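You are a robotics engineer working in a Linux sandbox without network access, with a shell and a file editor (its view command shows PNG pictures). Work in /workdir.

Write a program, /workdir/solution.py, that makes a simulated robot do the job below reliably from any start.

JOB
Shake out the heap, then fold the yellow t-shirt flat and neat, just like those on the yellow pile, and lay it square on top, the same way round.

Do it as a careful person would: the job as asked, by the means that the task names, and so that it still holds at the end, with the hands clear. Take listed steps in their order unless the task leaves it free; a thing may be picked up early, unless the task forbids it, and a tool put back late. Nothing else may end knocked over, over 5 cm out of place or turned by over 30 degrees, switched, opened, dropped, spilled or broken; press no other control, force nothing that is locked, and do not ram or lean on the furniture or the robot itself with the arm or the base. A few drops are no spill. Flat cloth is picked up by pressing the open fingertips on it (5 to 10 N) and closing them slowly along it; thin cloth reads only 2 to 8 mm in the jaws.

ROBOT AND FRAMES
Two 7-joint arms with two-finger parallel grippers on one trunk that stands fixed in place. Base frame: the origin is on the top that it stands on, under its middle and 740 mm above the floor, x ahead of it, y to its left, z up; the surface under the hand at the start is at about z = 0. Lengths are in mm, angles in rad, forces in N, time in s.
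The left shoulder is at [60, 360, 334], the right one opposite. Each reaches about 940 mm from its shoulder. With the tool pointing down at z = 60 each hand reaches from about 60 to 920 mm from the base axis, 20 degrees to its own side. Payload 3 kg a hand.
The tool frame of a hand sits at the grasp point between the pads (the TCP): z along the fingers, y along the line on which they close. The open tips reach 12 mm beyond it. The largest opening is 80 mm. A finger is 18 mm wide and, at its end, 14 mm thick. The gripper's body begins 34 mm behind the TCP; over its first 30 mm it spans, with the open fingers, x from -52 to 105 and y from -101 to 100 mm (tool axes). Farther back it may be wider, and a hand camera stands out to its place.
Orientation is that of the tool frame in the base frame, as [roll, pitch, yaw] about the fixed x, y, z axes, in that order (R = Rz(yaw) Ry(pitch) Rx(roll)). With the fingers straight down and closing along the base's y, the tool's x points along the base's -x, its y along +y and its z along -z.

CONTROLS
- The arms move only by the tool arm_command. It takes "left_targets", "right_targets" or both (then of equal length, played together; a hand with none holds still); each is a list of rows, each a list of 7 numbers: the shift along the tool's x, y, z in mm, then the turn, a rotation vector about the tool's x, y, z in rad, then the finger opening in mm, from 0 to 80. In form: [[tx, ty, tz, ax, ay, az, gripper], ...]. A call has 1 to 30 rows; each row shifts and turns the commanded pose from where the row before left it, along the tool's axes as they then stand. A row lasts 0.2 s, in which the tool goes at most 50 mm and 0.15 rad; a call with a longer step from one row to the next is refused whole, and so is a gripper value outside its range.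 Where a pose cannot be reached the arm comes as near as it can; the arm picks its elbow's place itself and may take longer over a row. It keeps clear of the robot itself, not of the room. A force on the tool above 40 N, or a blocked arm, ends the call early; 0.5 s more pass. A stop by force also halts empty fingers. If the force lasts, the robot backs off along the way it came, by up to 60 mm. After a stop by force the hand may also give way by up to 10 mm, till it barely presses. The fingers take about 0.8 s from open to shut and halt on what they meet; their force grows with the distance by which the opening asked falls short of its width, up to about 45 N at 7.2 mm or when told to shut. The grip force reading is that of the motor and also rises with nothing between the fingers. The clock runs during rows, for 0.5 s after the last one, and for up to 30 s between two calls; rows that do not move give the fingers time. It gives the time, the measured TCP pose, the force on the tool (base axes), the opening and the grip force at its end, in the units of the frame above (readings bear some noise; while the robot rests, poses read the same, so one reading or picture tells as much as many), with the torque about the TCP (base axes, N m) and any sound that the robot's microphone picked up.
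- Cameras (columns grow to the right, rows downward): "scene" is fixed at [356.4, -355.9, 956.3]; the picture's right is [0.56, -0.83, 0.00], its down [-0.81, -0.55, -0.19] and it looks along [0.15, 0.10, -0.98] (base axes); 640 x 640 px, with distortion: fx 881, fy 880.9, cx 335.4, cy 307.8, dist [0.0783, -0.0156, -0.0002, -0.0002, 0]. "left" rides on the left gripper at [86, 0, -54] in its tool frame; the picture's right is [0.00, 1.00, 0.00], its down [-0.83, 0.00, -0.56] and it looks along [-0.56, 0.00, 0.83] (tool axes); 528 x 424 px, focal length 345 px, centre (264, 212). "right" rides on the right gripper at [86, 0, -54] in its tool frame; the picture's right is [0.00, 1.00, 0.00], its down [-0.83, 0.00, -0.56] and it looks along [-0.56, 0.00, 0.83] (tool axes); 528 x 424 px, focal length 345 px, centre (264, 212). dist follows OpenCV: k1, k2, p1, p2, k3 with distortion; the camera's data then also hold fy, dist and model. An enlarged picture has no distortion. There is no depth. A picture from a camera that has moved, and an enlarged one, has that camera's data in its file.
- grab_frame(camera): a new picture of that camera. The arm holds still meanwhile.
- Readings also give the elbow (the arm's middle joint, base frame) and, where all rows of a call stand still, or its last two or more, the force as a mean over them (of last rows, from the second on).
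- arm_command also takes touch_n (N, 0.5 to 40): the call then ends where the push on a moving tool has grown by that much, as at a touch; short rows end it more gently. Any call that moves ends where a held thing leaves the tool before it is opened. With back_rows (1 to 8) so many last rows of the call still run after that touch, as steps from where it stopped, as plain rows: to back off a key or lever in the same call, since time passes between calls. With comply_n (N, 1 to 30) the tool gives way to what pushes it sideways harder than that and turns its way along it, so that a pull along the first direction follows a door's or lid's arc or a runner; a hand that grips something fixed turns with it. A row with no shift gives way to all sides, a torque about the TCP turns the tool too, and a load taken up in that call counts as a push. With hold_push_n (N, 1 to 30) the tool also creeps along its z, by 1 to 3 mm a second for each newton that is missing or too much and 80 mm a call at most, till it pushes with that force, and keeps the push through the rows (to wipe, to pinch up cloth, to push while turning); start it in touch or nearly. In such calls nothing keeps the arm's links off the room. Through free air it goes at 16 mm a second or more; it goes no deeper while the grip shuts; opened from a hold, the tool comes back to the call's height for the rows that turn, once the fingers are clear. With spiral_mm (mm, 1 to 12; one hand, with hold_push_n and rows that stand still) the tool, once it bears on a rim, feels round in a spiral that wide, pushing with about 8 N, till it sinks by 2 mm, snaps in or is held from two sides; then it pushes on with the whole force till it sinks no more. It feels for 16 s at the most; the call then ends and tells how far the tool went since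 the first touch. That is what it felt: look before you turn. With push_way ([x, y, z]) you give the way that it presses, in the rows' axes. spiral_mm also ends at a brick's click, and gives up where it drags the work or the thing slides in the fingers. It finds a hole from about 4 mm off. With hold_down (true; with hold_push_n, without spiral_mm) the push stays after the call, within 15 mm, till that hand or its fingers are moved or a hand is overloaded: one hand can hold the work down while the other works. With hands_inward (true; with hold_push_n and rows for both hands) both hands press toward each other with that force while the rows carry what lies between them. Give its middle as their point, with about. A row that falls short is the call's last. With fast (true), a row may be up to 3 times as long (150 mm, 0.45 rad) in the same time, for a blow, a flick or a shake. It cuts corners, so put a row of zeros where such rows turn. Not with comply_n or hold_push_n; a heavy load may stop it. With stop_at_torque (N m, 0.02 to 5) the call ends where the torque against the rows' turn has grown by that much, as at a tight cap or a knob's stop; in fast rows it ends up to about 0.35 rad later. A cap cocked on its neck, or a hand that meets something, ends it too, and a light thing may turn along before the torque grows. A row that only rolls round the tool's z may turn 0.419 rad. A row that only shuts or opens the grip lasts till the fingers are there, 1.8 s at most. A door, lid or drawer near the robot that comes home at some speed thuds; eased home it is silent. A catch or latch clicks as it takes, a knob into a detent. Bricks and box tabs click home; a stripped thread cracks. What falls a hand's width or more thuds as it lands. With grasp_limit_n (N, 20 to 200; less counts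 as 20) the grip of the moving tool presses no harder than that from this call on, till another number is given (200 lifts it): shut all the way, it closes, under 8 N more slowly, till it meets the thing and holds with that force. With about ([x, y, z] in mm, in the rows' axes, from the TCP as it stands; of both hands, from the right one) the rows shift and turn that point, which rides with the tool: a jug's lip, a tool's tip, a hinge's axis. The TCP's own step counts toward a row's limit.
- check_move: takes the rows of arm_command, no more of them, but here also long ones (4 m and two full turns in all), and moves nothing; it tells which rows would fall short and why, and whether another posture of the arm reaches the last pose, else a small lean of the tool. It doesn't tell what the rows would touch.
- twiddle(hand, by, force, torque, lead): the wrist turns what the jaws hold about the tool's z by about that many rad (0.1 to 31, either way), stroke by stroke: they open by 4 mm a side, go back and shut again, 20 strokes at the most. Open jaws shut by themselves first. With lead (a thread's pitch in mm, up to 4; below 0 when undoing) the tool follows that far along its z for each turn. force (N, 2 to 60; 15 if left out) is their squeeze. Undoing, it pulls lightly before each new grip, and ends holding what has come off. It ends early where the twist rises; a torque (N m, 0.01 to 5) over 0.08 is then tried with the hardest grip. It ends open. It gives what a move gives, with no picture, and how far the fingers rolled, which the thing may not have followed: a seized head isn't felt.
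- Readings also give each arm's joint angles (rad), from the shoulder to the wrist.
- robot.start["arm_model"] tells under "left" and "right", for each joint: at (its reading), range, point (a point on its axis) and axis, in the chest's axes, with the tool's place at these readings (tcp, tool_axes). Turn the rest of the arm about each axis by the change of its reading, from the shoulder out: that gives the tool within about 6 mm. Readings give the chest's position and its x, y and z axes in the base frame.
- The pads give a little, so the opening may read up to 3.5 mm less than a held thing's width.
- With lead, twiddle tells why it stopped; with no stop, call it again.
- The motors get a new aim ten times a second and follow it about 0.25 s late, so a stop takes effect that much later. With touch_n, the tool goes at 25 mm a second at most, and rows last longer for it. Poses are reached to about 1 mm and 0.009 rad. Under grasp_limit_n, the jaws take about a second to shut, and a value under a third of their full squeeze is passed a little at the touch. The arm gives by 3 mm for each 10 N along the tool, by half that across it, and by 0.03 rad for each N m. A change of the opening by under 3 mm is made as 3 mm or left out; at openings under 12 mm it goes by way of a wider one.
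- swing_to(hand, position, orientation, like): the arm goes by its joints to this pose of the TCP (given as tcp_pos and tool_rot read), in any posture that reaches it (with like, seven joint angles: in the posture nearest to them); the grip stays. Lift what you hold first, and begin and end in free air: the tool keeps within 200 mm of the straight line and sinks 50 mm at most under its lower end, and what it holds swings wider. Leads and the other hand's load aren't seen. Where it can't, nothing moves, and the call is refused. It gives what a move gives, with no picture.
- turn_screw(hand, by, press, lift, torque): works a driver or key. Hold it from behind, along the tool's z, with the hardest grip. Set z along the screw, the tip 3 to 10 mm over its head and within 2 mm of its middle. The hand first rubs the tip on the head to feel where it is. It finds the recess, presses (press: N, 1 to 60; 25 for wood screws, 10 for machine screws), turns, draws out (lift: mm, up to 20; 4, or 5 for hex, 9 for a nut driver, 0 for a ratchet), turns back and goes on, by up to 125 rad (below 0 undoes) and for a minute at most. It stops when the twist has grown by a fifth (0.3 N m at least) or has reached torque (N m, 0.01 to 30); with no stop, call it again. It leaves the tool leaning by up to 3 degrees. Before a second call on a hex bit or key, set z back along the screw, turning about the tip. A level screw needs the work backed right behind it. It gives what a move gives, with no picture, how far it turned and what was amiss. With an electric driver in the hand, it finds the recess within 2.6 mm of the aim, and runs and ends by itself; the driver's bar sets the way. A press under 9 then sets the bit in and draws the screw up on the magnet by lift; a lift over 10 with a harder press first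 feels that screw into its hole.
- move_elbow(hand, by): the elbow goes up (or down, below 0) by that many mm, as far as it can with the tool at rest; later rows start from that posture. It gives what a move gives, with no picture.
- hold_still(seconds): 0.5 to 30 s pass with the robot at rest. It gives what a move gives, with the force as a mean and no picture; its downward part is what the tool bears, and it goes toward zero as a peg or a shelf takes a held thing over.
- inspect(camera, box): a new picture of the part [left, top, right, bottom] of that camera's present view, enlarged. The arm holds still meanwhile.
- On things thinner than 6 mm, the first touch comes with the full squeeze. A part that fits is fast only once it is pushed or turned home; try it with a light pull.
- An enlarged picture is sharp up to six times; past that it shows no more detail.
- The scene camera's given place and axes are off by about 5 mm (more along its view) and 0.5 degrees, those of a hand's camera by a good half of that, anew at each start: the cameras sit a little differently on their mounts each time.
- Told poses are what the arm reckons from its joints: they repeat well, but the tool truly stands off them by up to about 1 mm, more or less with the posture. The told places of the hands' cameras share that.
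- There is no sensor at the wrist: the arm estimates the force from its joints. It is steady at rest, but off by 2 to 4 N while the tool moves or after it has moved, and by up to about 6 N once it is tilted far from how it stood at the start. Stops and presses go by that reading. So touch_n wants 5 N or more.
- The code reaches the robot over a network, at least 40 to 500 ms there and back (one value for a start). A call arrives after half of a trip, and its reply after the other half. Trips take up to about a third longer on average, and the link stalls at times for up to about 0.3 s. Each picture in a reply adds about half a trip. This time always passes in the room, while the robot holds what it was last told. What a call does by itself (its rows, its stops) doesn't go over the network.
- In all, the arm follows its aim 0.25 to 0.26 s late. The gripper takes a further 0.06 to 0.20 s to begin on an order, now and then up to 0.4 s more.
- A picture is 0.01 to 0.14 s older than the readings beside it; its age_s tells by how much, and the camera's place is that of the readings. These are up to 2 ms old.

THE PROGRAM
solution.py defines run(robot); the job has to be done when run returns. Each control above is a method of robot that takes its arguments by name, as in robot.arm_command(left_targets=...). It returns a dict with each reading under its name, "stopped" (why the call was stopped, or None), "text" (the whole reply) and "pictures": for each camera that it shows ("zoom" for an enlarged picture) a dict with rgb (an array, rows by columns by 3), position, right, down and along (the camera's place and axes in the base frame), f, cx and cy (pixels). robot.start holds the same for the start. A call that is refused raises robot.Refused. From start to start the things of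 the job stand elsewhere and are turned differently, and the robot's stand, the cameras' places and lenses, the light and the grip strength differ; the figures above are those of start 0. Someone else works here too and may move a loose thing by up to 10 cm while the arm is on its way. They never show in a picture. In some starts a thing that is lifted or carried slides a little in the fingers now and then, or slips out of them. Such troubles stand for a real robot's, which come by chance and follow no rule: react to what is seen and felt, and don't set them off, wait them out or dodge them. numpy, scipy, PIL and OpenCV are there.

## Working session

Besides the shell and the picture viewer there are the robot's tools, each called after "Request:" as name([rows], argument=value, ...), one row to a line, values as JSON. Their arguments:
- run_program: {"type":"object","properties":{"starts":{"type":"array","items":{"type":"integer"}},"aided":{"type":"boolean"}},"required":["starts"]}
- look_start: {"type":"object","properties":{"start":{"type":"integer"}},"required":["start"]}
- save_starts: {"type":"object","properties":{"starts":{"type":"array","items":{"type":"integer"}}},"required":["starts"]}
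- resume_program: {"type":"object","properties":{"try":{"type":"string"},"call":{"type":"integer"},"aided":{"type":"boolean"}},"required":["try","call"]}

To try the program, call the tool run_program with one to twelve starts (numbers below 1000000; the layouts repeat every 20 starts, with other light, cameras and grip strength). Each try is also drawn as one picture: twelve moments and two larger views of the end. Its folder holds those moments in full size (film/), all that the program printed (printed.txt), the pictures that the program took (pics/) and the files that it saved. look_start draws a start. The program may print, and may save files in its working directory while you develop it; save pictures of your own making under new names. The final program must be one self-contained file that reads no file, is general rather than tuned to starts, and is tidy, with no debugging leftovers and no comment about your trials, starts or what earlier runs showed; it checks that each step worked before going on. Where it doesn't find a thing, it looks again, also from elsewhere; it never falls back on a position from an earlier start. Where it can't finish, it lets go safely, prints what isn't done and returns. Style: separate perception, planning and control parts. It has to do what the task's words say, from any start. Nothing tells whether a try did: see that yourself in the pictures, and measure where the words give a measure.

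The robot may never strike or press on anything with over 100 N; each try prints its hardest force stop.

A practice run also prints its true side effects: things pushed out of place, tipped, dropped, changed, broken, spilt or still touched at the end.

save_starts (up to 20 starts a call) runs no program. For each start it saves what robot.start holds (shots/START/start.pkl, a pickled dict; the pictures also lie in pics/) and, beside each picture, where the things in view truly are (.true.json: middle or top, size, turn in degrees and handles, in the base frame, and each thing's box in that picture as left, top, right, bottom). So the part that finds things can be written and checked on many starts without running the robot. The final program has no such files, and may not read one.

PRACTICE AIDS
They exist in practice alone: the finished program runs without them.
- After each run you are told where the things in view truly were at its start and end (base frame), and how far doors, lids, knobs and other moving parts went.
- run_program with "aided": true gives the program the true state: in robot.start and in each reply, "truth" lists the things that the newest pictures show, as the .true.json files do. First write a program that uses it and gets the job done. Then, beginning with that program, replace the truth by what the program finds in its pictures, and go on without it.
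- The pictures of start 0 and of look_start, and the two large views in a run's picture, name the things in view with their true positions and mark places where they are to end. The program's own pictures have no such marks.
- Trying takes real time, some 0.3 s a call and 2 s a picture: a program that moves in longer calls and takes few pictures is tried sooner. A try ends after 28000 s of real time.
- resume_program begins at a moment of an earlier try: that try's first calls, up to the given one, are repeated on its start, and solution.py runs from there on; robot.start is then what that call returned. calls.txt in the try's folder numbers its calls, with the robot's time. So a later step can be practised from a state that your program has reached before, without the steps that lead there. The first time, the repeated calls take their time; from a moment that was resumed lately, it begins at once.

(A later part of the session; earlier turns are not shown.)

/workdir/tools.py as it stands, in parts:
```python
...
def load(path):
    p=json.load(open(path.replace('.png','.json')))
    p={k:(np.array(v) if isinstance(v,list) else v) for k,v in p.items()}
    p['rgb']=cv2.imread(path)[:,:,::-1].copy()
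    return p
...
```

View /workdir/view/map.png

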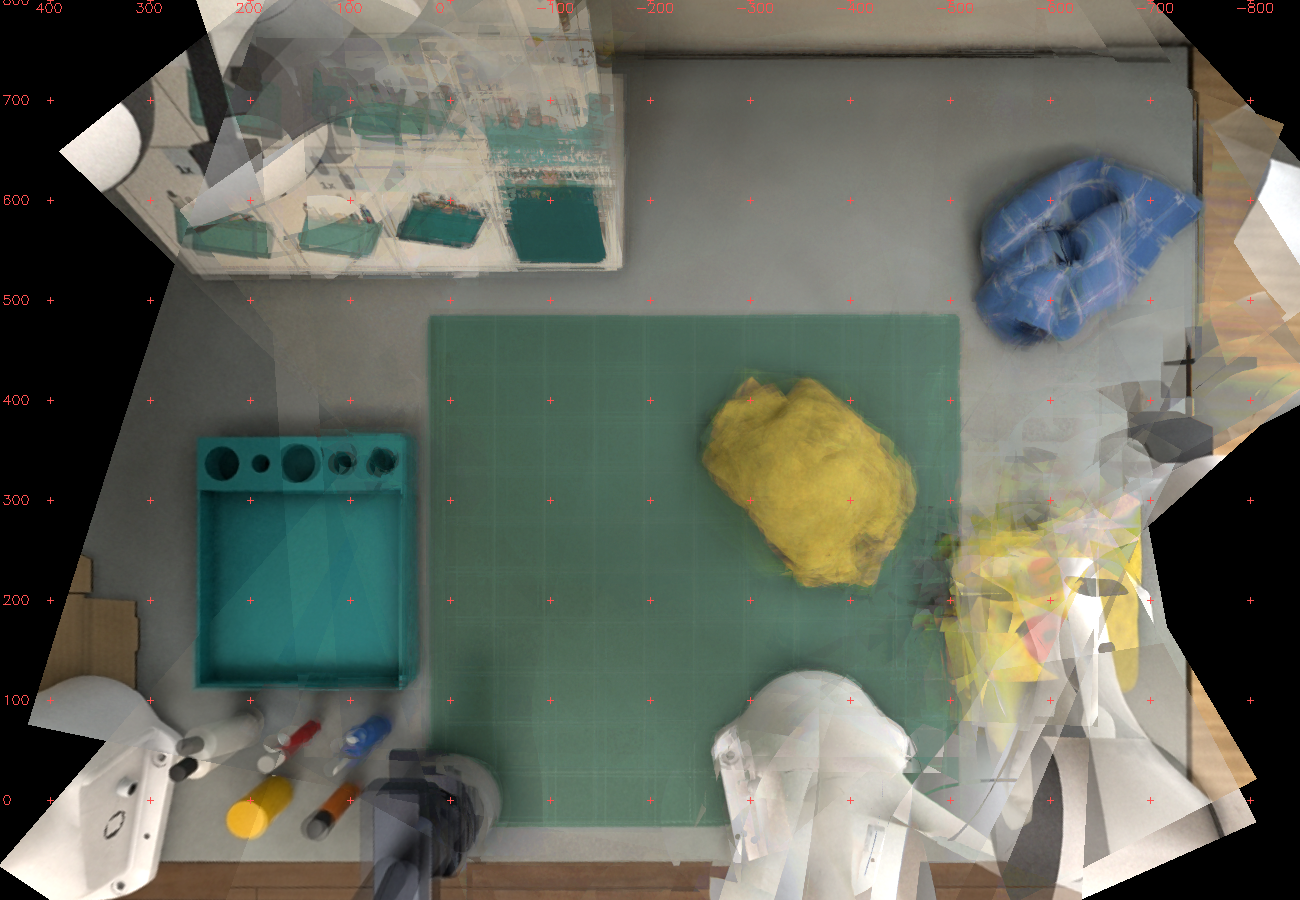

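```bash
cd /workdir; cat > lib0.py <<'EOF'
import numpy as np, cv2, time
from scipy.spatial.transform import Rotation as Rot, Slerp
DOWN=np.diag([-1.,1,-1])
def Rz(a): return Rot.from_euler('z',a).as_matrix()
def Ry(a): return Rot.from_euler('y',a).as_matrix()
def Rx(a): return Rot.from_euler('x',a).as_matrix()
def tool(yaw=0,pitch=0,roll=0):
    "degrees. pitch>0 leans the fingers toward the camera side"
    return Rz(np.radians(yaw))@Ry(np.radians(pitch))@Rx(np.radians(roll))@DOWN
class Arms:
    def __init__(s,robot):
        s.r=robot; s.last=robot.start; s.grip={h:80. for h in('left','right')}
        for h in s.grip:
            w=robot.start[h+'_gripper_width']; s.grip[h]=w if w>15 else 0.
    def pos(s,h): return np.array(s.last[h+'_tcp_pos'],float)
    def rot(s,h): return Rot.from_euler('xyz',s.last[h+'_tool_rot']).as_matrix()
    def go(s,step=45,turn=0.14,n=None,**kw):
        W={h:kw.pop(h) for h in('left','right') if h in kw}
        K=len(next(iter(W.values())))
        cur={h:(s.pos(h),s.rot(h)) for h in W}
        rows={h:[] for h in W}
        for k in range(K):
            N=1;T={}
            for h in W:
                w=W[h][k]; p=cur[h][0] if w[0] is None else np.array(w[0],float)
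                R=cur[h][1] if len(w)<2 or w[1] is None else w[1]
                if len(w)>2 and w[2] is not None: s.grip[h]=w[2]
                rv=Rot.from_matrix(cur[h][1].T@R).as_rotvec(); T[h]=(p,R,rv)
                N=max(N,int(np.ceil(np.linalg.norm(p-cur[h][0])/step)),int(np.ceil(np.linalg.norm(rv)/turn)))
            if n: N=max(N,n)
            for h in W:
                p,R,rv=T[h]; Rc=cur[h][1]
                for i in range(N):
                    rows[h].append([*map(float,Rc.T@(p-cur[h][0])/N),*map(float,rv/N),float(s.grip[h])])
                    Rc=Rc@Rot.from_rotvec(rv/N).as_matrix()
                cur[h]=(p,R)
        M=len(next(iter(rows.values())))
        for i in range(0,M,30):
            t=time.time()
            s.last=s.r.arm_command(**{h+'_targets':rows[h][i:i+30] for h in W},**kw)
            print('t=%.1f'%s.last['t'],'real %.1f'%(time.time()-t),{h:(s.pos(h).round().tolist(),s.last[h+'_gripper_width'],s.last[h+'_ft_force']) for h in W},s.last['stopped'],list(s.last.get('pictures',{})))
            if s.last['stopped']: print(s.last['text']); break
        for h in W:
            e=np.linalg.norm(s.pos(h)-cur[h][0])
            if e>5 and not s.last['stopped'] and 'hold_push_n' not in kw: print('SHORT',h,e,s.last['text'])
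        return s.last
    def pic(s,c):
        r=s.r.grab_frame(camera=c); return r['pictures'][c]
EOF
cat > e1.py <<'EOF'
def run(robot):
    A=Arms(robot)
    A.go(left=[([450,50,450],tool(0))],right=[([400,-600,400],tool(0))])
    print(A.last['text'])
    A.pic('scene')
    A.go(right=[([300,-590,350],tool(0,34))])
    A.pic('right')
    print(A.last['text'])
    A.go(right=[([350,-350,550],tool(0,34))])
    A.pic('right')
    print(A.last['text'])
    A.go(right=[([325,-350,200],tool(0,0))])
    A.pic('right')
    A.go(right=[([325,-350,60],tool(0,0))])
    A.go(right=[(None,None,0)])
    A.go(right=[([325,-350,300]),][:0] or [([325,-350,300],)])
    A.go(right=[([380,-280,650],)])
    A.pic('scene')
    A.go(left=[([380,200,450],tool(-90,-40))])
    A.pic('left')
    print(A.last['text'])
EOF
cat lib0.py e1.py > solution.py
```

```text
(no output)
```

Request:
run_program(starts=[1], aided=true)

```text
start 1: the program ran to its end; ended at 18 s after 15 calls; force stops 0; side effects: none; picture: runs/003_start1/film.png
truly, at the start (base frame, mm): yellow t-shirt middle [307.0, -355.0, 35.0], its own corners (two of the hem, then the upper outer ends) [[263.0, -348.0, 1.0], [313.0, -328.0, 2.0], [423.0, -345.0, 1.0], [268.0, -413.0, 1.0]], the middle of its top edge [337.0, -355.0, 56.0], 18% lying open; caddy leaflet middle [624.0, 35.0, 133.0], turned -90.0 degrees; checked cloth middle [545.0, -604.0, 18.0], its own corners [[558.0, -573.0, 1.0], [454.0, -569.0, 37.0], [487.0, -541.0, 25.0], [600.0, -737.0, 6.0]], 30% lying open; folded yellow t-shirt middle [241.0, -606.0, 31.0], turned -86.0 degrees; folded yellow t-shirt middle [254.0, -600.0, 10.0], turned -89.0 degrees
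truly, at the end (base frame, mm): yellow t-shirt middle [307.0, -355.0, 35.0], its own corners (two of the hem, then the upper outer ends) [[263.0, -348.0, 1.0], [313.0, -328.0, 2.0], [423.0, -345.0, 1.0], [268.0, -413.0, 1.0]], the middle of its top edge [337.0, -355.0, 56.0], 18% lying open
_grip_force: 0.0
right_joint angles: [-0.367, -0.408, 0.297, 1.874, 0.054, 2.251, -0.11]
right_elbow: [19.0, -319.0, 655.0]
right joints allow a turn about the tool's z of: [4.189, -3.84]
chest position: [-0.1, -0.2, 334.0]
chest axes: [[1.0, 0.0, -0.0001], [0.0, 1.0, 0.0], [0.0001, 0.0, 1.0]]
t=8.5 real 2.1 {'right': ([325.0, -350.0, 200.0], 80.0, [0.5, -1.4, 0.4])} None []
t=9.6 real 1.0 {'right': ([325.0, -349.0, 168.0], 80.0, [1.1, -2.0, 0.7])} None []
SHORT right 107.6020910577485 t: 9.6
left_tcp_pos: [450.1, 49.4, 450.2]
left_tool_rot: [3.142, -0.002, -3.14]
left_ft_force: [1.2, -0.4, 0.7]
left_wrist_torque: [0.01, 0.08, -0.04]
left_gripper_width: 80.0
left_grip_force: 0.1
left_joint angles: [0.599, -0.201, 0.066, 1.99, 0.014, 1.353, 0.663]
left_elbow: [71.9, 345.1, 659.9]
right_tcp_pos: [324.7, -349.4, 167.6]
right_tool_rot: [-3.142, -0.005, 3.142]
right_ft_force: [1.1, -2.0, 0.7]
right_wrist_torque: [0.22, 0.07, -0.07]
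right_gripper_width: 80.0
right_grip_force: 0.0
right_joint angles: [-0.834, -1.115, 1.21, 3.03, 1.157, 1.161, -0.719]
right_elbow: [-65.0, -107.1, 499.1]
right hand out of reach, approached as far as the arm can: row 2 (row 2: the arm would meet the robot's body; short by 35.0 mm and 0.0 rad)
right joints allow a turn about the tool's z of: [0.0, -2.793]
chest position: [-0.1, -0.2, 334.0]
chest axes: [[1.0, 0.0, 0.0], [0.0, 1.0, 0.0], [0.0, 0.0, 1.0]]
t=11.1 real 1.3 {'right': ([325.0, -349.0, 168.0], 0.0, [1.1, -2.0, 0.7])} None []
t=12.3 real 0.9 {'right': ([324.0, -350.0, 300.0], 0.0, [1.1, -1.0, 0.6])} None []
t=14.7 real 1.7 {'right': ([381.0, -279.0, 650.0], 0.0, [0.4, 0.5, 0.4])} None []
t=18.0 real 2.2 {'left': ([380.0, 200.0, 450.0], 80.0, [2.0, -0.5, -0.4])} None []
t: 18.0
left_tcp_pos: [379.9, 200.2, 449.5]
left_tool_rot: [3.136, 0.696, 1.566]
left_ft_force: [2.0, -0.5, -0.4]
left_wrist_torque: [-0.08, 0.04, -0.1]
left_gripper_width: 80.0
left_grip_force: 0.0
left_joint angles: [0.934, -0.972, -0.593, 2.618, 0.145, 1.051, -1.143]
left_elbow: [-35.1, 565.8, 569.1]
right_tcp_pos: [381.2, -279.4, 650.4]
right_tool_rot: [3.138, 0.0, 3.142]
right_ft_force: [0.5, 0.5, 0.9]
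right_wrist_torque: [-0.14, 0.02, -0.05]
right_gripper_width: 0.0
right_grip_force: 32.4
right_joint angles: [-1.021, -0.798, 0.581, 1.712, 0.473, 2.087, -0.344]
right_elbow: [6.1, -184.0, 604.0]
left joints allow a turn about the tool's z of: [3.316, -3.84]
chest position: [-0.1, -0.2, 334.0]
chest axes: [[1.0, 0.0, 0.0], [0.0, 1.0, 0.0], [0.0, 0.0, 1.0]]
```

```bash
cd /workdir; ls runs/003_start1 runs/003_start1/*/; cat runs/003_start1/calls.txt | cut -c1-200; head -70 runs/003_start1/printed.txt | cut -c1-200
```

```text
runs/003_start1:
calls.txt
film
film.png
pics
printed.txt
solution.py

runs/003_start1/film/:
00_0s.png
01_0s.png
02_2s.png
03_2s.png
04_8s.png
05_8s.png
06_15s.png
07_15s.png
08_15s.png
09_15s.png
10_18s.png
11_18s.png

runs/003_start1/pics/:
000_left.json
000_left.png
000_right.json
000_right.png
000_scene.json
000_scene.png
002_scene.json
002_scene.png
004_right.json
004_right.png
006_right.json
006_right.png
009_right.json
009_right.png
015_scene.json
015_scene.png
017_left.json
017_left.png
1 1.5 s arm_command
2 1.6 s grab_frame
3 3.2 s arm_command
4 3.3 s grab_frame
5 5.5 s arm_command
6 5.6 s grab_frame
7 8.5 s arm_command
8 8.6 s grab_frame
9 9.6 s arm_command
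10 11.1 s arm_command
11 12.3 s arm_command
12 14.7 s arm_command
13 14.7 s grab_frame
14 18.0 s arm_command
15 18.0 s grab_frame
t=1.5 real 1.6 {'left': ([450.0, 49.0, 450.0], 80.0, [0.5, -1.6, 1.7]), 'right': ([400.0, -600.0, 400.0], 80.0, [0.4, -0.1, -0.3])} None []
t: 1.5
left_tcp_pos: [449.6, 49.4, 450.3]
left_tool_rot: [-3.138, 0.002, -3.14]
left_ft_force: [0.5, -1.6, 1.7]
left_wrist_torque: [0.14, 0.04, -0.05]
left_gripper_width: 80.0
left_grip_force: 0.1
left_joint angles: [0.599, -0.204, 0.066, 1.995, 0.014, 1.347, 0.663]
left_elbow: [70.1, 346.1, 660.2]
right_tcp_pos: [399.5, -600.3, 400.1]
right_tool_rot: [3.138, 0.0, -3.14]
right_ft_force: [0.4, -0.1, -0.3]
right_wrist_torque: [0.11, -0.01, -0.1]
right_gripper_width: 80.0
right_grip_force: 0.0
right_joint angles: [-0.475, -0.449, -0.124, 2.347, -0.054, 1.241, -0.571]
right_elbow: [-1.0, -339.8, 654.0]
left joints allow a turn about the tool's z of: [4.363, -1.396]
right joints allow a turn about the tool's z of: [3.665, -4.014]
chest position: [-0.1, -0.2, 334.0]
chest axes: [[1.0, 0.0, 0.0], [0.0, 1.0, 0.0], [0.0, 0.0, 1.0]]
t=3.2 real 1.1 {'right': ([301.0, -590.0, 351.0], 80.0, [0.2, -1.3, 1.9])} None []
t: 3.2
left_tcp_pos: [450.0, 49.3, 450.2]
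left_tool_rot: [3.142, -0.002, -3.14]
left_ft_force: [1.4, -0.8, 2.0]
left_wrist_torque: [0.04, 0.11, -0.06]
left_gripper_width: 80.0
left_grip_force: 0.0
left_joint angles: [0.599, -0.201, 0.066, 1.99, 0.014, 1.353, 0.663]
left_elbow: [71.9, 345.1, 659.9]
right_tcp_pos: [300.6, -589.9, 350.7]
right_tool_rot: [-3.133, -0.588, 3.133]
right_ft_force: [0.2, -1.3, 1.9]
right_wrist_torque: [0.1, -0.03, -0.26]
right_gripper_width: 80.0
right_grip_force: 0.1
right_joint angles: [-0.52, -0.365, -0.044, 2.386, -0.318, 1.632, -0.487]
right_elbow: [26.9, -344.9, 659.0]
right joints allow a turn about the tool's z of: [2.618, -3.316]
chest position: [-0.1, -0.2, 334.0]
chest axes: [[1.0, 0.0, 0.0], [0.0, 1.0, 0.0], [0.0, 0.0, 1.0]]
t=5.5 real 1.5 {'right': ([350.0, -350.0, 550.0], 80.0, [-0.2, -0.7, 0.0])} None []
t: 5.5
left_tcp_pos: [450.0, 49.2, 450.1]
left_tool_rot: [3.142, -0.002, -3.14]
left_ft_force: [1.6, -1.0, 1.5]
left_wrist_torque: [0.07, 0.14, -0.06]
left_gripper_width: 80.0
left_grip_force: 0.2
left_joint angles: [0.599, -0.199, 0.068, 1.99, 0.014, 1.353, 0.663]
left_elbow: [71.9, 345.1, 659.9]
right_tcp_pos: [350.2, -349.9, 549.8]
right_tool_rot: [3.141, -0.597, -3.14]
right_ft_force: [-0.2, -0.7, 0.0]
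right_wrist_torque: [0.09, 0.07, -0.29]
right_gripper_width: 80.0
right_grip_force: 0.0
right_joint angles: [-0.367, -0.408, 0.297, 1.874, 0.054, 2.251, -0.11]
right_elbow: [19.0, -319.0, 655.0]
right joints allow a turn about the tool's z of: [4.189, -3.84]
chest position: [-0.1, -0.2, 334.0]
chest axes: [[1.0, 0.0, -0.0001], [0.0, 1.0, 0.0], [0.0001, 0.0, 1.0]]
t=8.5 real 2.1 {'right': ([325.0, -350.0, 200.0], 80.0, [0.5, -1.4, 0.4])} None []
t=9.6 real 1.0 {'right': ([325.0, -349.0, 168.0], 80.0, [1.1, -2.0, 0.7])} None []
SHORT right 107.6020910577485 t: 9.6
left_tcp_pos: [450.1, 49.4, 450.2]
left_tool_rot: [3.142, -0.002, -3.14]
left_ft_force: [1.2, -0.4, 0.7]
```

View /workdir/runs/003_start1/film.png

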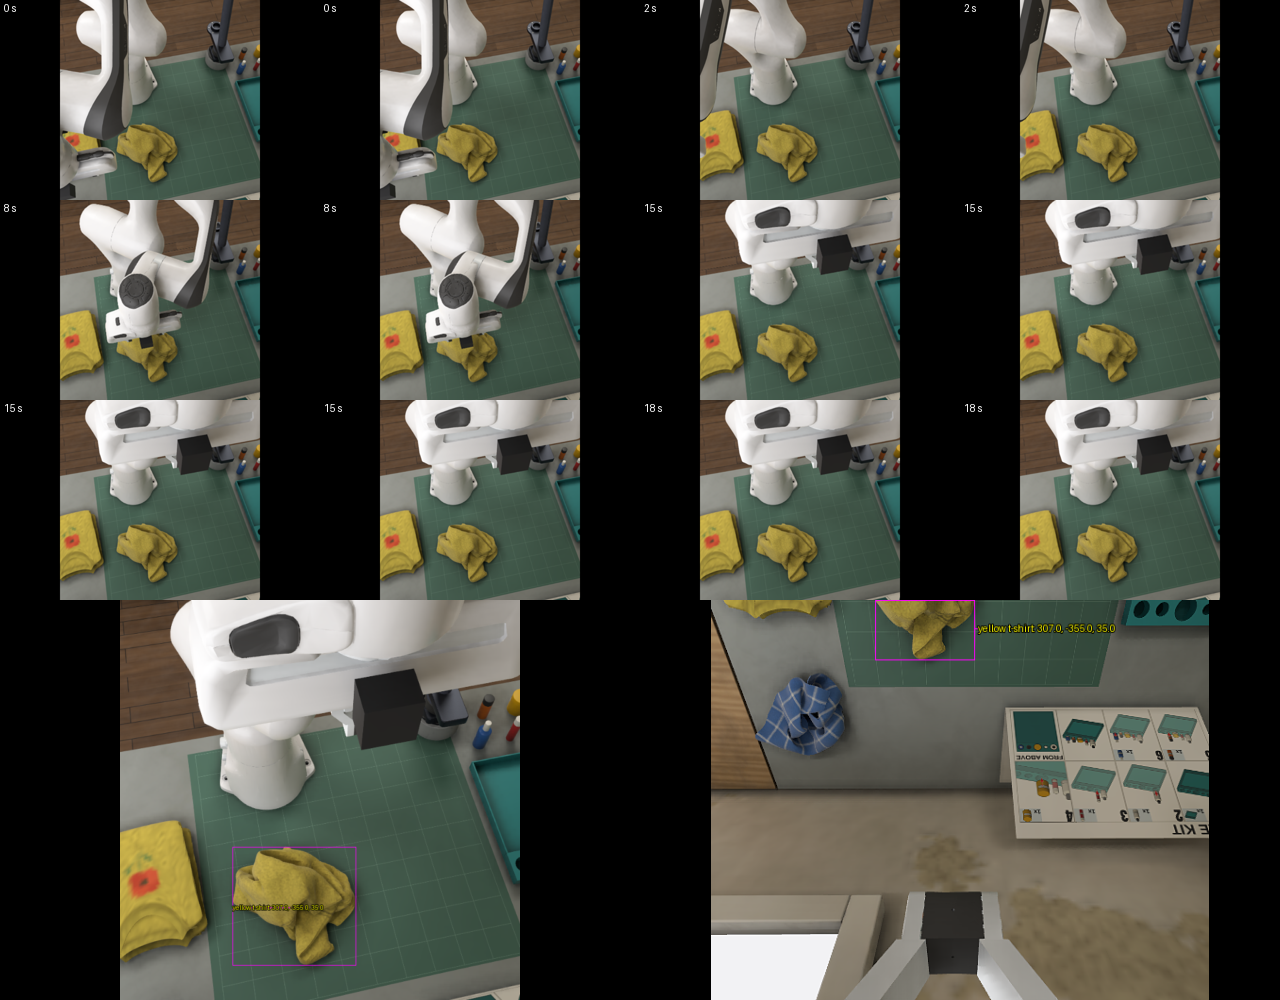

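```bash
cd /workdir; python3 -c "
import cv2,numpy as np
d='runs/003_start1/pics/'
ims=[cv2.imread(d+n+'.png') for n in ['004_right','006_right','009_right','017_left']]
im=np.vstack([np.hstack(ims[:2]),np.hstack(ims[2:])])
cv2.imwrite('view/a.png',cv2.resize(im,None,fx=1.5,fy=1.5,interpolation=cv2.INTER_CUBIC))"
```

```text
(no output)
```

View /workdir/view/a.png

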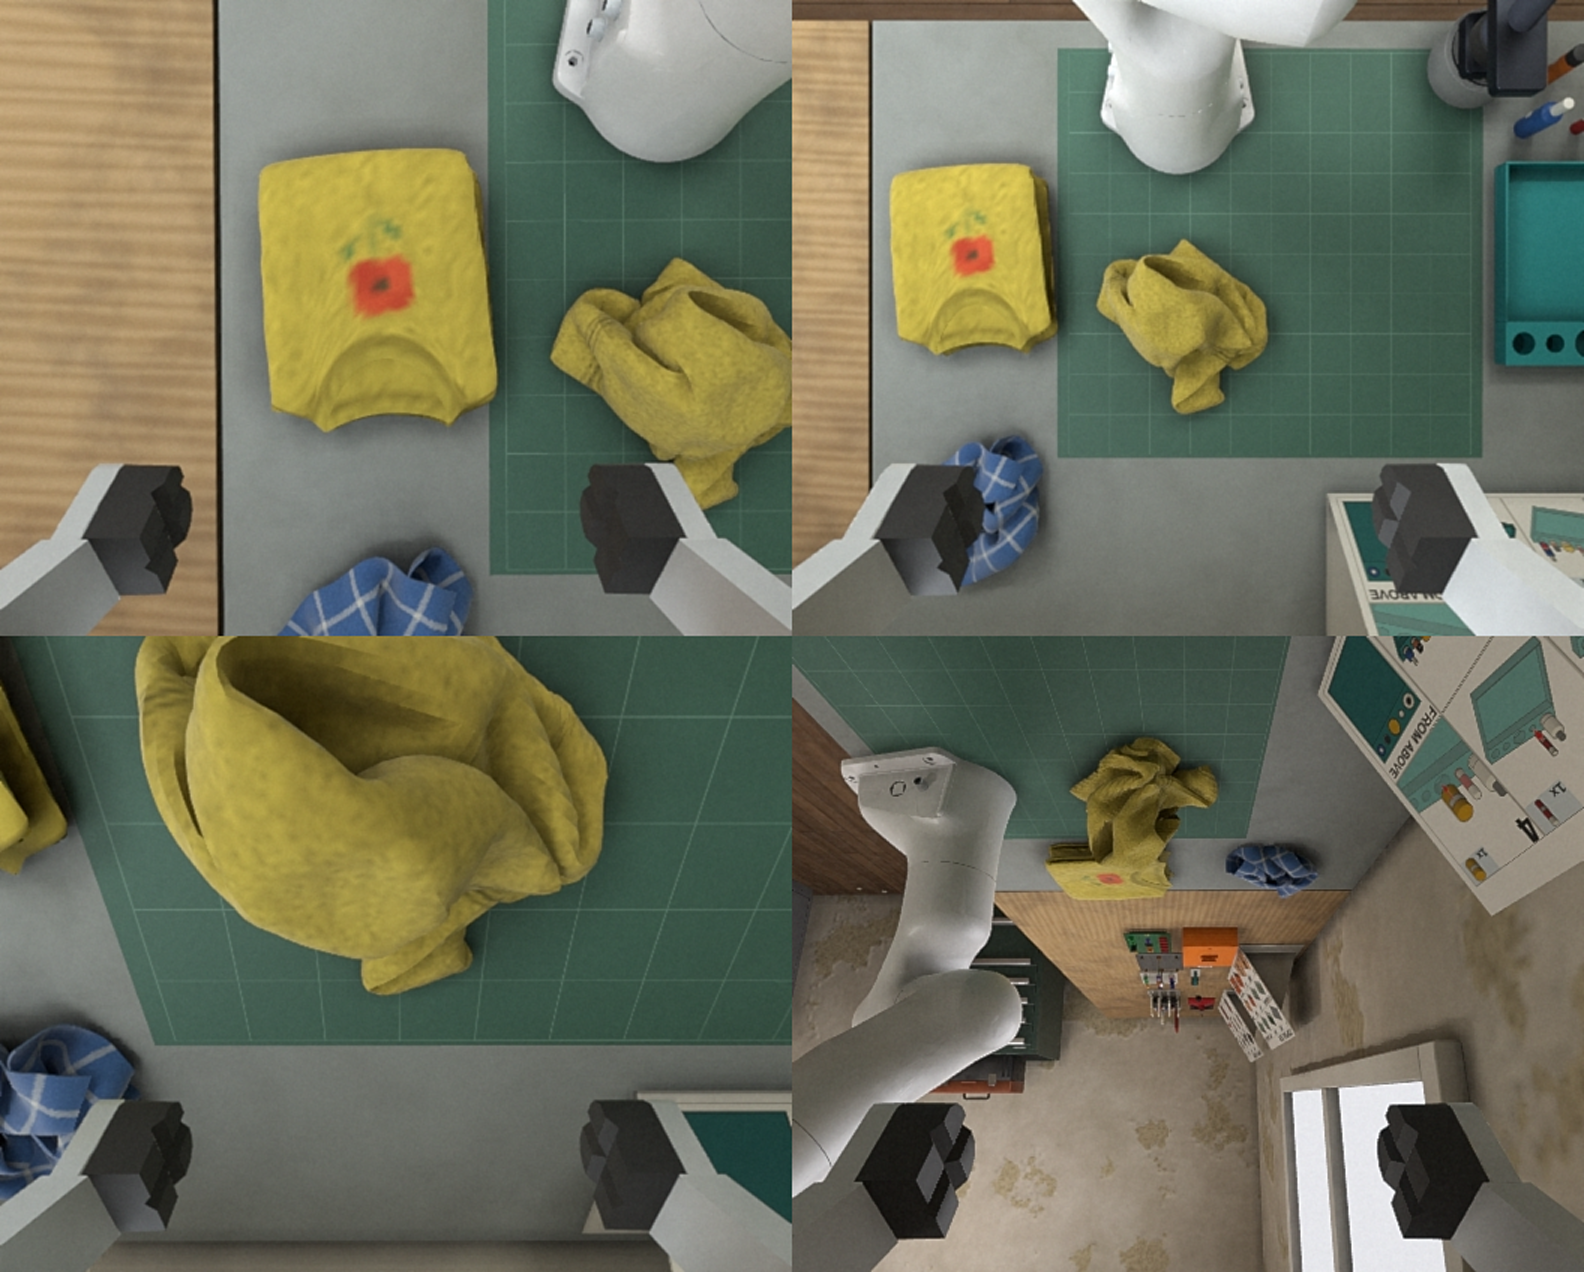

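```bash
cd /workdir; cat > e1.py <<'EOF'
def tr(A):
    for t in A.last.get('truth',{}).get('things',[]) if isinstance(A.last.get('truth'),dict) else A.last.get('truth',[]):
        if t['name']=='yellow t-shirt': print('   TRUE',t)
def run(robot):
    A=Arms(robot)
    A.go(left=[([420,-50,400],tool(-45))],right=[([400,-650,400],tool(0))])
    A.go(left=[([315,-345,200],tool(-60))])
    A.go(left=[([315,-345,55],)])
    A.go(left=[(None,None,0)])
    A.go(left=[([315,-345,250],),([340,-200,620],tool(-60,-20))])
    A.go(right=[([400,-600,400],tool(90,-40))])
    r=robot.grab_frame(camera='right');A.last=r;tr(A)
    r=robot.grab_frame(camera='scene');A.last=r;tr(A)
    A.go(left=[([340,-200,650],),([340,-200,550],)]*3,fast=True,step=140)
    r=robot.grab_frame(camera='right');A.last=r;tr(A)
    robot.hold_still(seconds=2)
    r=robot.grab_frame(camera='right');A.last=r;tr(A)
EOF
cat lib0.py e1.py > solution.py
```

```text
(no output)
```

Request:
run_program(starts=[1], aided=true)

```text
start 1: the program crashed; ended at 15 s after 8 calls; force stops 0; side effects: poppy tee is still touched; picture: runs/004_start1/film.png
truly, at the start (base frame, mm): yellow t-shirt middle [307.0, -355.0, 35.0], its own corners (two of the hem, then the upper outer ends) [[263.0, -348.0, 1.0], [313.0, -328.0, 2.0], [423.0, -345.0, 1.0], [268.0, -413.0, 1.0]], the middle of its top edge [337.0, -355.0, 56.0], 18% lying open; caddy leaflet middle [624.0, 35.0, 133.0], turned -90.0 degrees; checked cloth middle [545.0, -604.0, 18.0], its own corners [[558.0, -573.0, 1.0], [454.0, -569.0, 37.0], [487.0, -541.0, 25.0], [600.0, -737.0, 6.0]], 30% lying open; folded yellow t-shirt middle [241.0, -606.0, 31.0], turned -86.0 degrees; folded yellow t-shirt middle [254.0,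 -600.0, 10.0], turned -89.0 degrees
truly, at the end (base frame, mm): yellow t-shirt middle [348.0, -218.0, 544.0], its own corners (two of the hem, then the upper outer ends) [[327.0, -177.0, 375.0], [361.0, -196.0, 443.0], [433.0, -201.0, 538.0], [363.0, -289.0, 451.0]], the middle of its top edge [358.0, -217.0, 624.0], 12% lying open; folded yellow t-shirt middle [241.0, -606.0, 31.0], turned -86.0 degrees; folded yellow t-shirt middle [254.0, -600.0, 10.0], turned -89.0 degrees
t=1.8 real 2.1 {'left': ([419.0, -50.0, 400.0], 80.0, [1.6, -1.0, 1.2]), 'right': ([399.0, -650.0, 400.0], 80.0, [1.0, -0.4, -1.5])} None []
t=4.2 real 2.5 {'left': ([316.0, -346.0, 202.0], 80.0, [1.7, -0.1, 0.3])} None []
t=5.6 real 10.9 {'left': ([314.0, -345.0, 55.0], 80.0, [1.9, -0.3, 1.4])} None []
t=7.9 real 25.5 {'left': ([314.0, -345.0, 54.0], 9.6, [0.1, -0.9, 0.3])} None []
t=11.3 real 26.9 {'left': ([342.0, -202.0, 620.0], 9.6, [1.5, 0.3, 0.1])} None []
t=14.5 real 24.2 {'right': ([400.0, -600.0, 400.0], 80.0, [-1.2, -0.3, 0.4])} None []
   TRUE {'name': 'yellow t-shirt', 'centre': [348.0, -218.0, 544.0], 'corners': [[289.0, -240.0, 577.0], [361.0, -298.0, 471.0], [434.0, -203.0, 553.0], [306.0, -123.0, 459.0]], 'top_z': 652.0, 'own_corners': [[326.0, -177.0, 375.0], [360.0, -196.0, 443.0], [433.0, -201.0, 538.0], [363.0, -288.0, 451.0]], 'lies_open': 0.12, 'neck': [358.0, -217.0, 624.0]}
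   TRUE {'name': 'yellow t-shirt', 'centre': [348.0, -218.0, 544.0], 'corners': [[289.0, -240.0, 577.0], [361.0, -298.0, 471.0], [434.0, -203.0, 553.0], [306.0, -123.0, 459.0]], 'top_z': 652.0, 'own_corners': [[326.0, -177.0, 375.0], [360.0, -196.0, 443.0], [433.0, -201.0, 538.0], [363.0, -289.0, 451.0]], 'lies_open': 0.12, 'neck': [358.0, -217.0, 624.0]}
Traceback (most recent call last):
  File "solution.py", line 62, in run
    A.go(left=[([340,-200,650],),([340,-200,550],)]*3,fast=True,step=140)
    ~~~~^^^^^^^^^^^^^^^^^^^^^^^^^^^^^^^^^^^^^^^^^^^^^^^^^^^^^^^^^^^^^^^^^
  File "solution.py", line 20, in go
    cur={h:(s.pos(h),s.rot(h)) for h in W}
            ~~~~~^^^
  File "solution.py", line 15, in pos
    def pos(s,h): return np.array(s.last[h+'_tcp_pos'],float)
                                  ~~~~~~^^^^^^^^^^^^^^
KeyError: 'left_tcp_pos'
```

View /workdir/runs/004_start1/film.png

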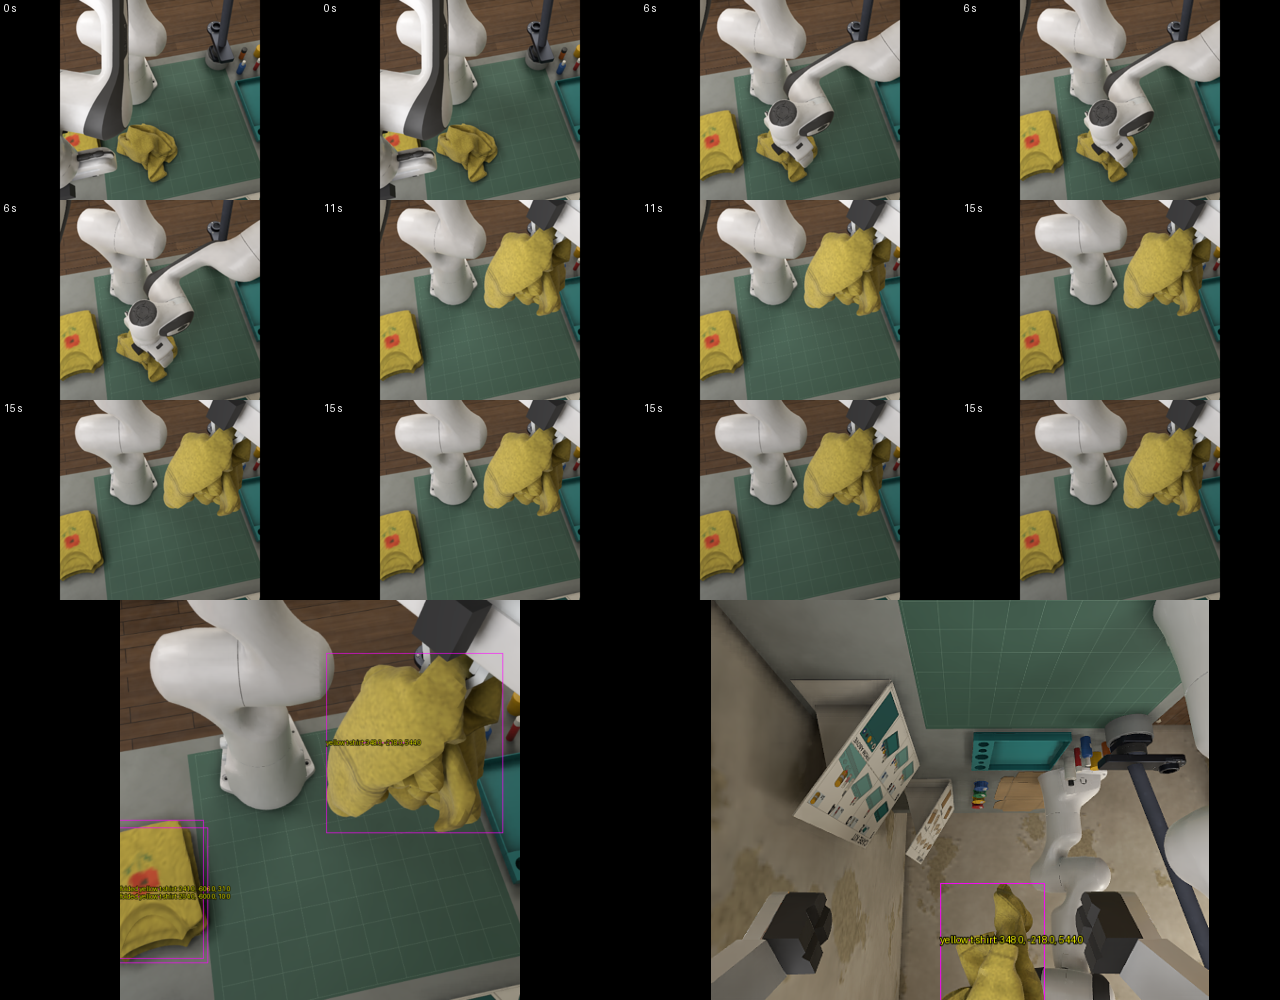

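```bash
cd /workdir; ls runs/004_start1/pics
```

```text
000_left.json
000_left.png
000_right.json
000_right.png
000_scene.json
000_scene.png
009_right.json
009_right.png
010_scene.json
010_scene.png
```

```bash
cd /workdir; which gcc g++ cc clang rustc go; python3 -m pip list 2>/dev/null | head -40; cat > kin.py <<'EOF'
import pickle,numpy as np
from scipy.spatial.transform import Rotation as Rot
from lib0 import tool,Rz,Ry,Rx,DOWN
S=pickle.load(open('/workdir/shots/0/start.pkl','rb'))
def rod(a,t):
    K=np.array([[0,-a[2],a[1]],[a[2],0,-a[0]],[-a[1],a[0],0]])
    return np.eye(3)+np.sin(t)*K+(1-np.cos(t))*K@K
class Arm:
    def __init__(s,h):
        m=S['arm_model'][h]; s.q0=np.array(m['at']); s.lim=np.array(m['range'])
        s.pt=np.array(m['point'])+[0,0,333.8]; s.ax=np.array(m['axis']); s.ax/=np.linalg.norm(s.ax,axis=1)[:,None]
        s.tcp=np.array(m['tcp'])+[0,0,333.8]; s.R=np.array(m['tool_axes']).T
    def fk(s,q):
        R=np.eye(3);t=np.zeros(3);P=[];A=[]
        for i in range(7):
            P.append(R@s.pt[i]+t);A.append(R@s.ax[i])
            r=rod(s.ax[i],q[i]-s.q0[i]); t=t+R@(s.pt[i]-r@s.pt[i]); R=R@r
        return R@s.tcp+t,R@s.R,np.array(P),np.array(A)
    def ik(s,p,R,q,it=40,rest=None):
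        q=np.array(q,float)
        for k in range(it):
            pc,Rc,P,A=s.fk(q)
            e=np.r_[(p-pc)/300,Rot.from_matrix(R@Rc.T).as_rotvec()]
            if np.linalg.norm(e)<1e-3 and k>2: break
            J=np.vstack([np.cross(A,pc-P).T/300,A.T])
            Ji=J.T@np.linalg.inv(J@J.T+1e-3*np.eye(6))
            mid=s.lim.mean(1);half=(s.lim[:,1]-s.lim[:,0])/2
            g=-0.3*((q-mid)/half)**9; g[2]-=0.03*q[2]
            dq=Ji@e+(np.eye(7)-Ji@J)@g*(k<it-10)
            dq*=min(1,0.3/np.abs(dq).max())
            q=np.clip(q+dq,s.lim[:,0],s.lim[:,1])
        return q,np.linalg.norm(e[:3])*300,np.linalg.norm(e[3:])
    def path(s,q,W,verbose=True):
        for p,R in W:
            p=np.array(p,float);p0,R0,_,_=s.fk(q);rv=Rot.from_matrix(R0.T@R).as_rotvec()
            n=int(max(np.linalg.norm(p-p0)/45,np.linalg.norm(rv)/.14))+1;worst=0;mm=9
            for i in range(1,n+1):
                q,ep,er=s.ik(p0+(p-p0)*i/n,R0@Rot.from_rotvec(rv*i/n).as_matrix(),q,20); worst=max(worst,ep,er*300)
                mm=min(mm,np.minimum(q-s.lim[:,0],s.lim[:,1]-q).min())
            if verbose: print(p,'err %.0f margin %.2f'%(worst,mm),q.round(2),'elbow',s.fk(q)[2][3].round(),'wrist',s.fk(q)[2][4].round())
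        return q
L=Arm('left');Rr=Arm('right')
if __name__=='__main__':
    print(L.fk([0.934, -0.972, -0.593, 2.618, 0.145, 1.051, -1.143])[0], '[379.9, 200.2, 449.5]')
    print(Rr.fk([-0.834, -1.115, 1.21, 3.03, 1.157, 1.161, -0.719])[0],'[324.7, -349.4, 167.6]')
    L.path(L.q0,[([420,-50,400],tool(-45)),([315,-345,200],tool(-60)),([315,-345,10],tool(-60)),([340,-200,620],tool(-60,-20)),([340,-200,720],tool(-60,-70))])
    Rr.path(Rr.q0,[([400,-600,400],tool(0)),([400,-450,400],tool(90,-60)),([350,-200,380],tool(90,-90)),([350,-200,720],tool(60,-70)),([350,-200,150],tool(70,-70))])
EOF
python3 kin.py
```

```text
[379.69959728 200.14732966 449.88640258] [379.9, 200.2, 449.5]
[ 324.30398266 -349.1723062   167.3058348 ] [324.7, -349.4, 167.6]
[420. -50. 400.] err 0 margin 1.09 [ 0.69 -0.05  0.15  1.95  0.01  1.24  0.06] elbow [103. 308. 653.] wrist [362.  16. 607.]
[ 315. -345.  200.] err 0 margin 0.94 [ 1.09  0.79  0.2   1.25 -0.16  1.12  0.25] elbow [176. 104. 500.] wrist [ 291. -260.  407.]
[ 315. -345.   10.] err 0 margin 0.63 [ 1.13  1.09  0.14  1.2  -0.16  0.86  0.25] elbow [186.  68. 406.] wrist [ 291. -260.  217.]
[ 340. -200.  620.] err 0 margin 0.77 [ 1.03  0.08  0.09  1.34 -0.03  1.38  0.07] elbow [108. 265. 643.] wrist [269. -64. 784.]
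[ 340. -200.  720.] err 0 margin 0.84 [ 1.02 -0.22  0.08  1.88 -0.13  0.27  0.16] elbow [ 61. 347. 660.] wrist [240.   1. 709.]
[ 400. -600.  400.] err 0 margin 0.46 [-0.63 -0.45  0.01  2.35  0.01  1.24 -0.62] elbow [  11. -323.  655.] wrist [ 328. -549.  607.]
[ 400. -450.  400.] err 0 margin 0.60 [-0.27 -0.33 -0.4   2.36  0.69  1.76 -2.28] elbow [  23. -383.  658.] wrist [ 333. -600.  553.]
[ 350. -200.  380.] err 0 margin 0.13 [-0.1  -0.59 -0.1   2.91  1.41  1.66 -2.33] elbow [ -47. -358.  642.] wrist [ 286. -407.  440.]
[ 350. -200.  720.] err 0 margin 0.12 [-0.32 -1.05  0.14  2.3   1.26  1.4  -1.17] elbow [-158. -276.  562.] wrist [ 177. -338.  758.]
[ 350. -200.  150.] err 70 margin 0.00 [ 0.07 -0.11 -0.02  3.02  1.89  1.14 -2.91] elbow [ 108. -358.  657.] wrist [ 275. -348.  301.]which: no gcc in (/usr/local/sbin:/usr/local/bin:/usr/sbin:/usr/bin:/sbin:/bin)
which: no g++ in (/usr/local/sbin:/usr/local/bin:/usr/sbin:/usr/bin:/sbin:/bin)
which: no cc in (/usr/local/sbin:/usr/local/bin:/usr/sbin:/usr/bin:/sbin:/bin)
which: no clang in (/usr/local/sbin:/usr/local/bin:/usr/sbin:/usr/bin:/sbin:/bin)
which: no rustc in (/usr/local/sbin:/usr/local/bin:/usr/sbin:/usr/bin:/sbin:/bin)
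which: no go in (/usr/local/sbin:/usr/local/bin:/usr/sbin:/usr/bin:/sbin:/bin)
```

```bash
cd /workdir; cat >> lib0.py <<'EOF'
    def truth(s,c='scene'):
        r=s.r.grab_frame(camera=c); T=r['truth']
        for t in (T['things'] if isinstance(T,dict) else T):
            if t['name']=='yellow t-shirt': print('   TRUE',{k:t[k] for k in t if k not in('name','box')}); return t
        print('   not in view')
    def pinch(s,h,xy,yaw,w=60,pitch=0):
        s.go(**{h:[([*xy,80],tool(yaw,pitch),w),([*xy,22],)]})
        s.go(**{h:[([*xy,5],)]},touch_n=6)
        rows=[[0,0,0,0,0,0,float(x)] for x in np.linspace(w,0,7)]+[[0,0,0,0,0,0,0.]]*2
        s.last=s.r.arm_command(**{h+'_targets':rows},hold_push_n=6); s.grip[h]=0
        print('pinch t=%.1f'%s.last['t'],s.pos(h),s.last[h+'_gripper_width'],s.last[h+'_ft_force'],s.last['stopped'])
    def shake(s,hs,amp=90,n=3):
        W={h:[(s.pos(h)+[0,0,-amp],),(s.pos(h),)]*n for h in hs}
        s.go(**W,fast=True,step=145)
EOF
cat > e1.py <<'EOF'
def run(robot):
    A=Arms(robot)
    A.go(left=[([420,-50,400],tool(-45)),([320,-350,200],tool(-60))],right=[([400,-650,400],tool(0)),([400,-650,400],tool(0))])
    A.go(left=[([320,-350,70],)])
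    A.go(left=[(None,None,0)])
    A.go(left=[([320,-350,250],),([360,-300,600],tool(-60,-30))],right=[([400,-650,400],),([380,-650,450],tool(70,-30))])
    A.shake(['left'])
    t=A.truth('right')
    C=np.array(t['own_corners']); i=C[:,2].argmin(); L=A.pos('left')[2]-C[i,2]
    print('lowest',i,L)
    A.go(left=[([400,-380,L+10],),([330,-130,max(L-130,150)],tool(-60,-20))],right=[([380,-650,450],),([400,-500,300],tool(10))])
    t=A.truth('right'); A.truth('scene'); C=np.array(t['own_corners'])
    d=A.pos('left')[:2]-C[i,:2]; d/=np.linalg.norm(d)
    A.pinch('right',C[i,:2]+15*d,np.degrees(np.arctan2(d[1],d[0]))-45)
    A.go(left=[(None,None,80)],n=3)
    A.go(right=[([380,-330,300],),([350,-130,700],tool(50,-60))],left=[([330,0,400],),([400,250,450],tool(-60,-40))])
    A.shake(['right'])
    t=A.truth('left'); A.truth('scene')
    C=np.array(t['own_corners']); i=C[:,2].argmin(); L=A.pos('right')[2]-C[i,2]
    print('lowest',i,L)
EOF
cat lib0.py e1.py > solution.py
```

```text
(no output)
```

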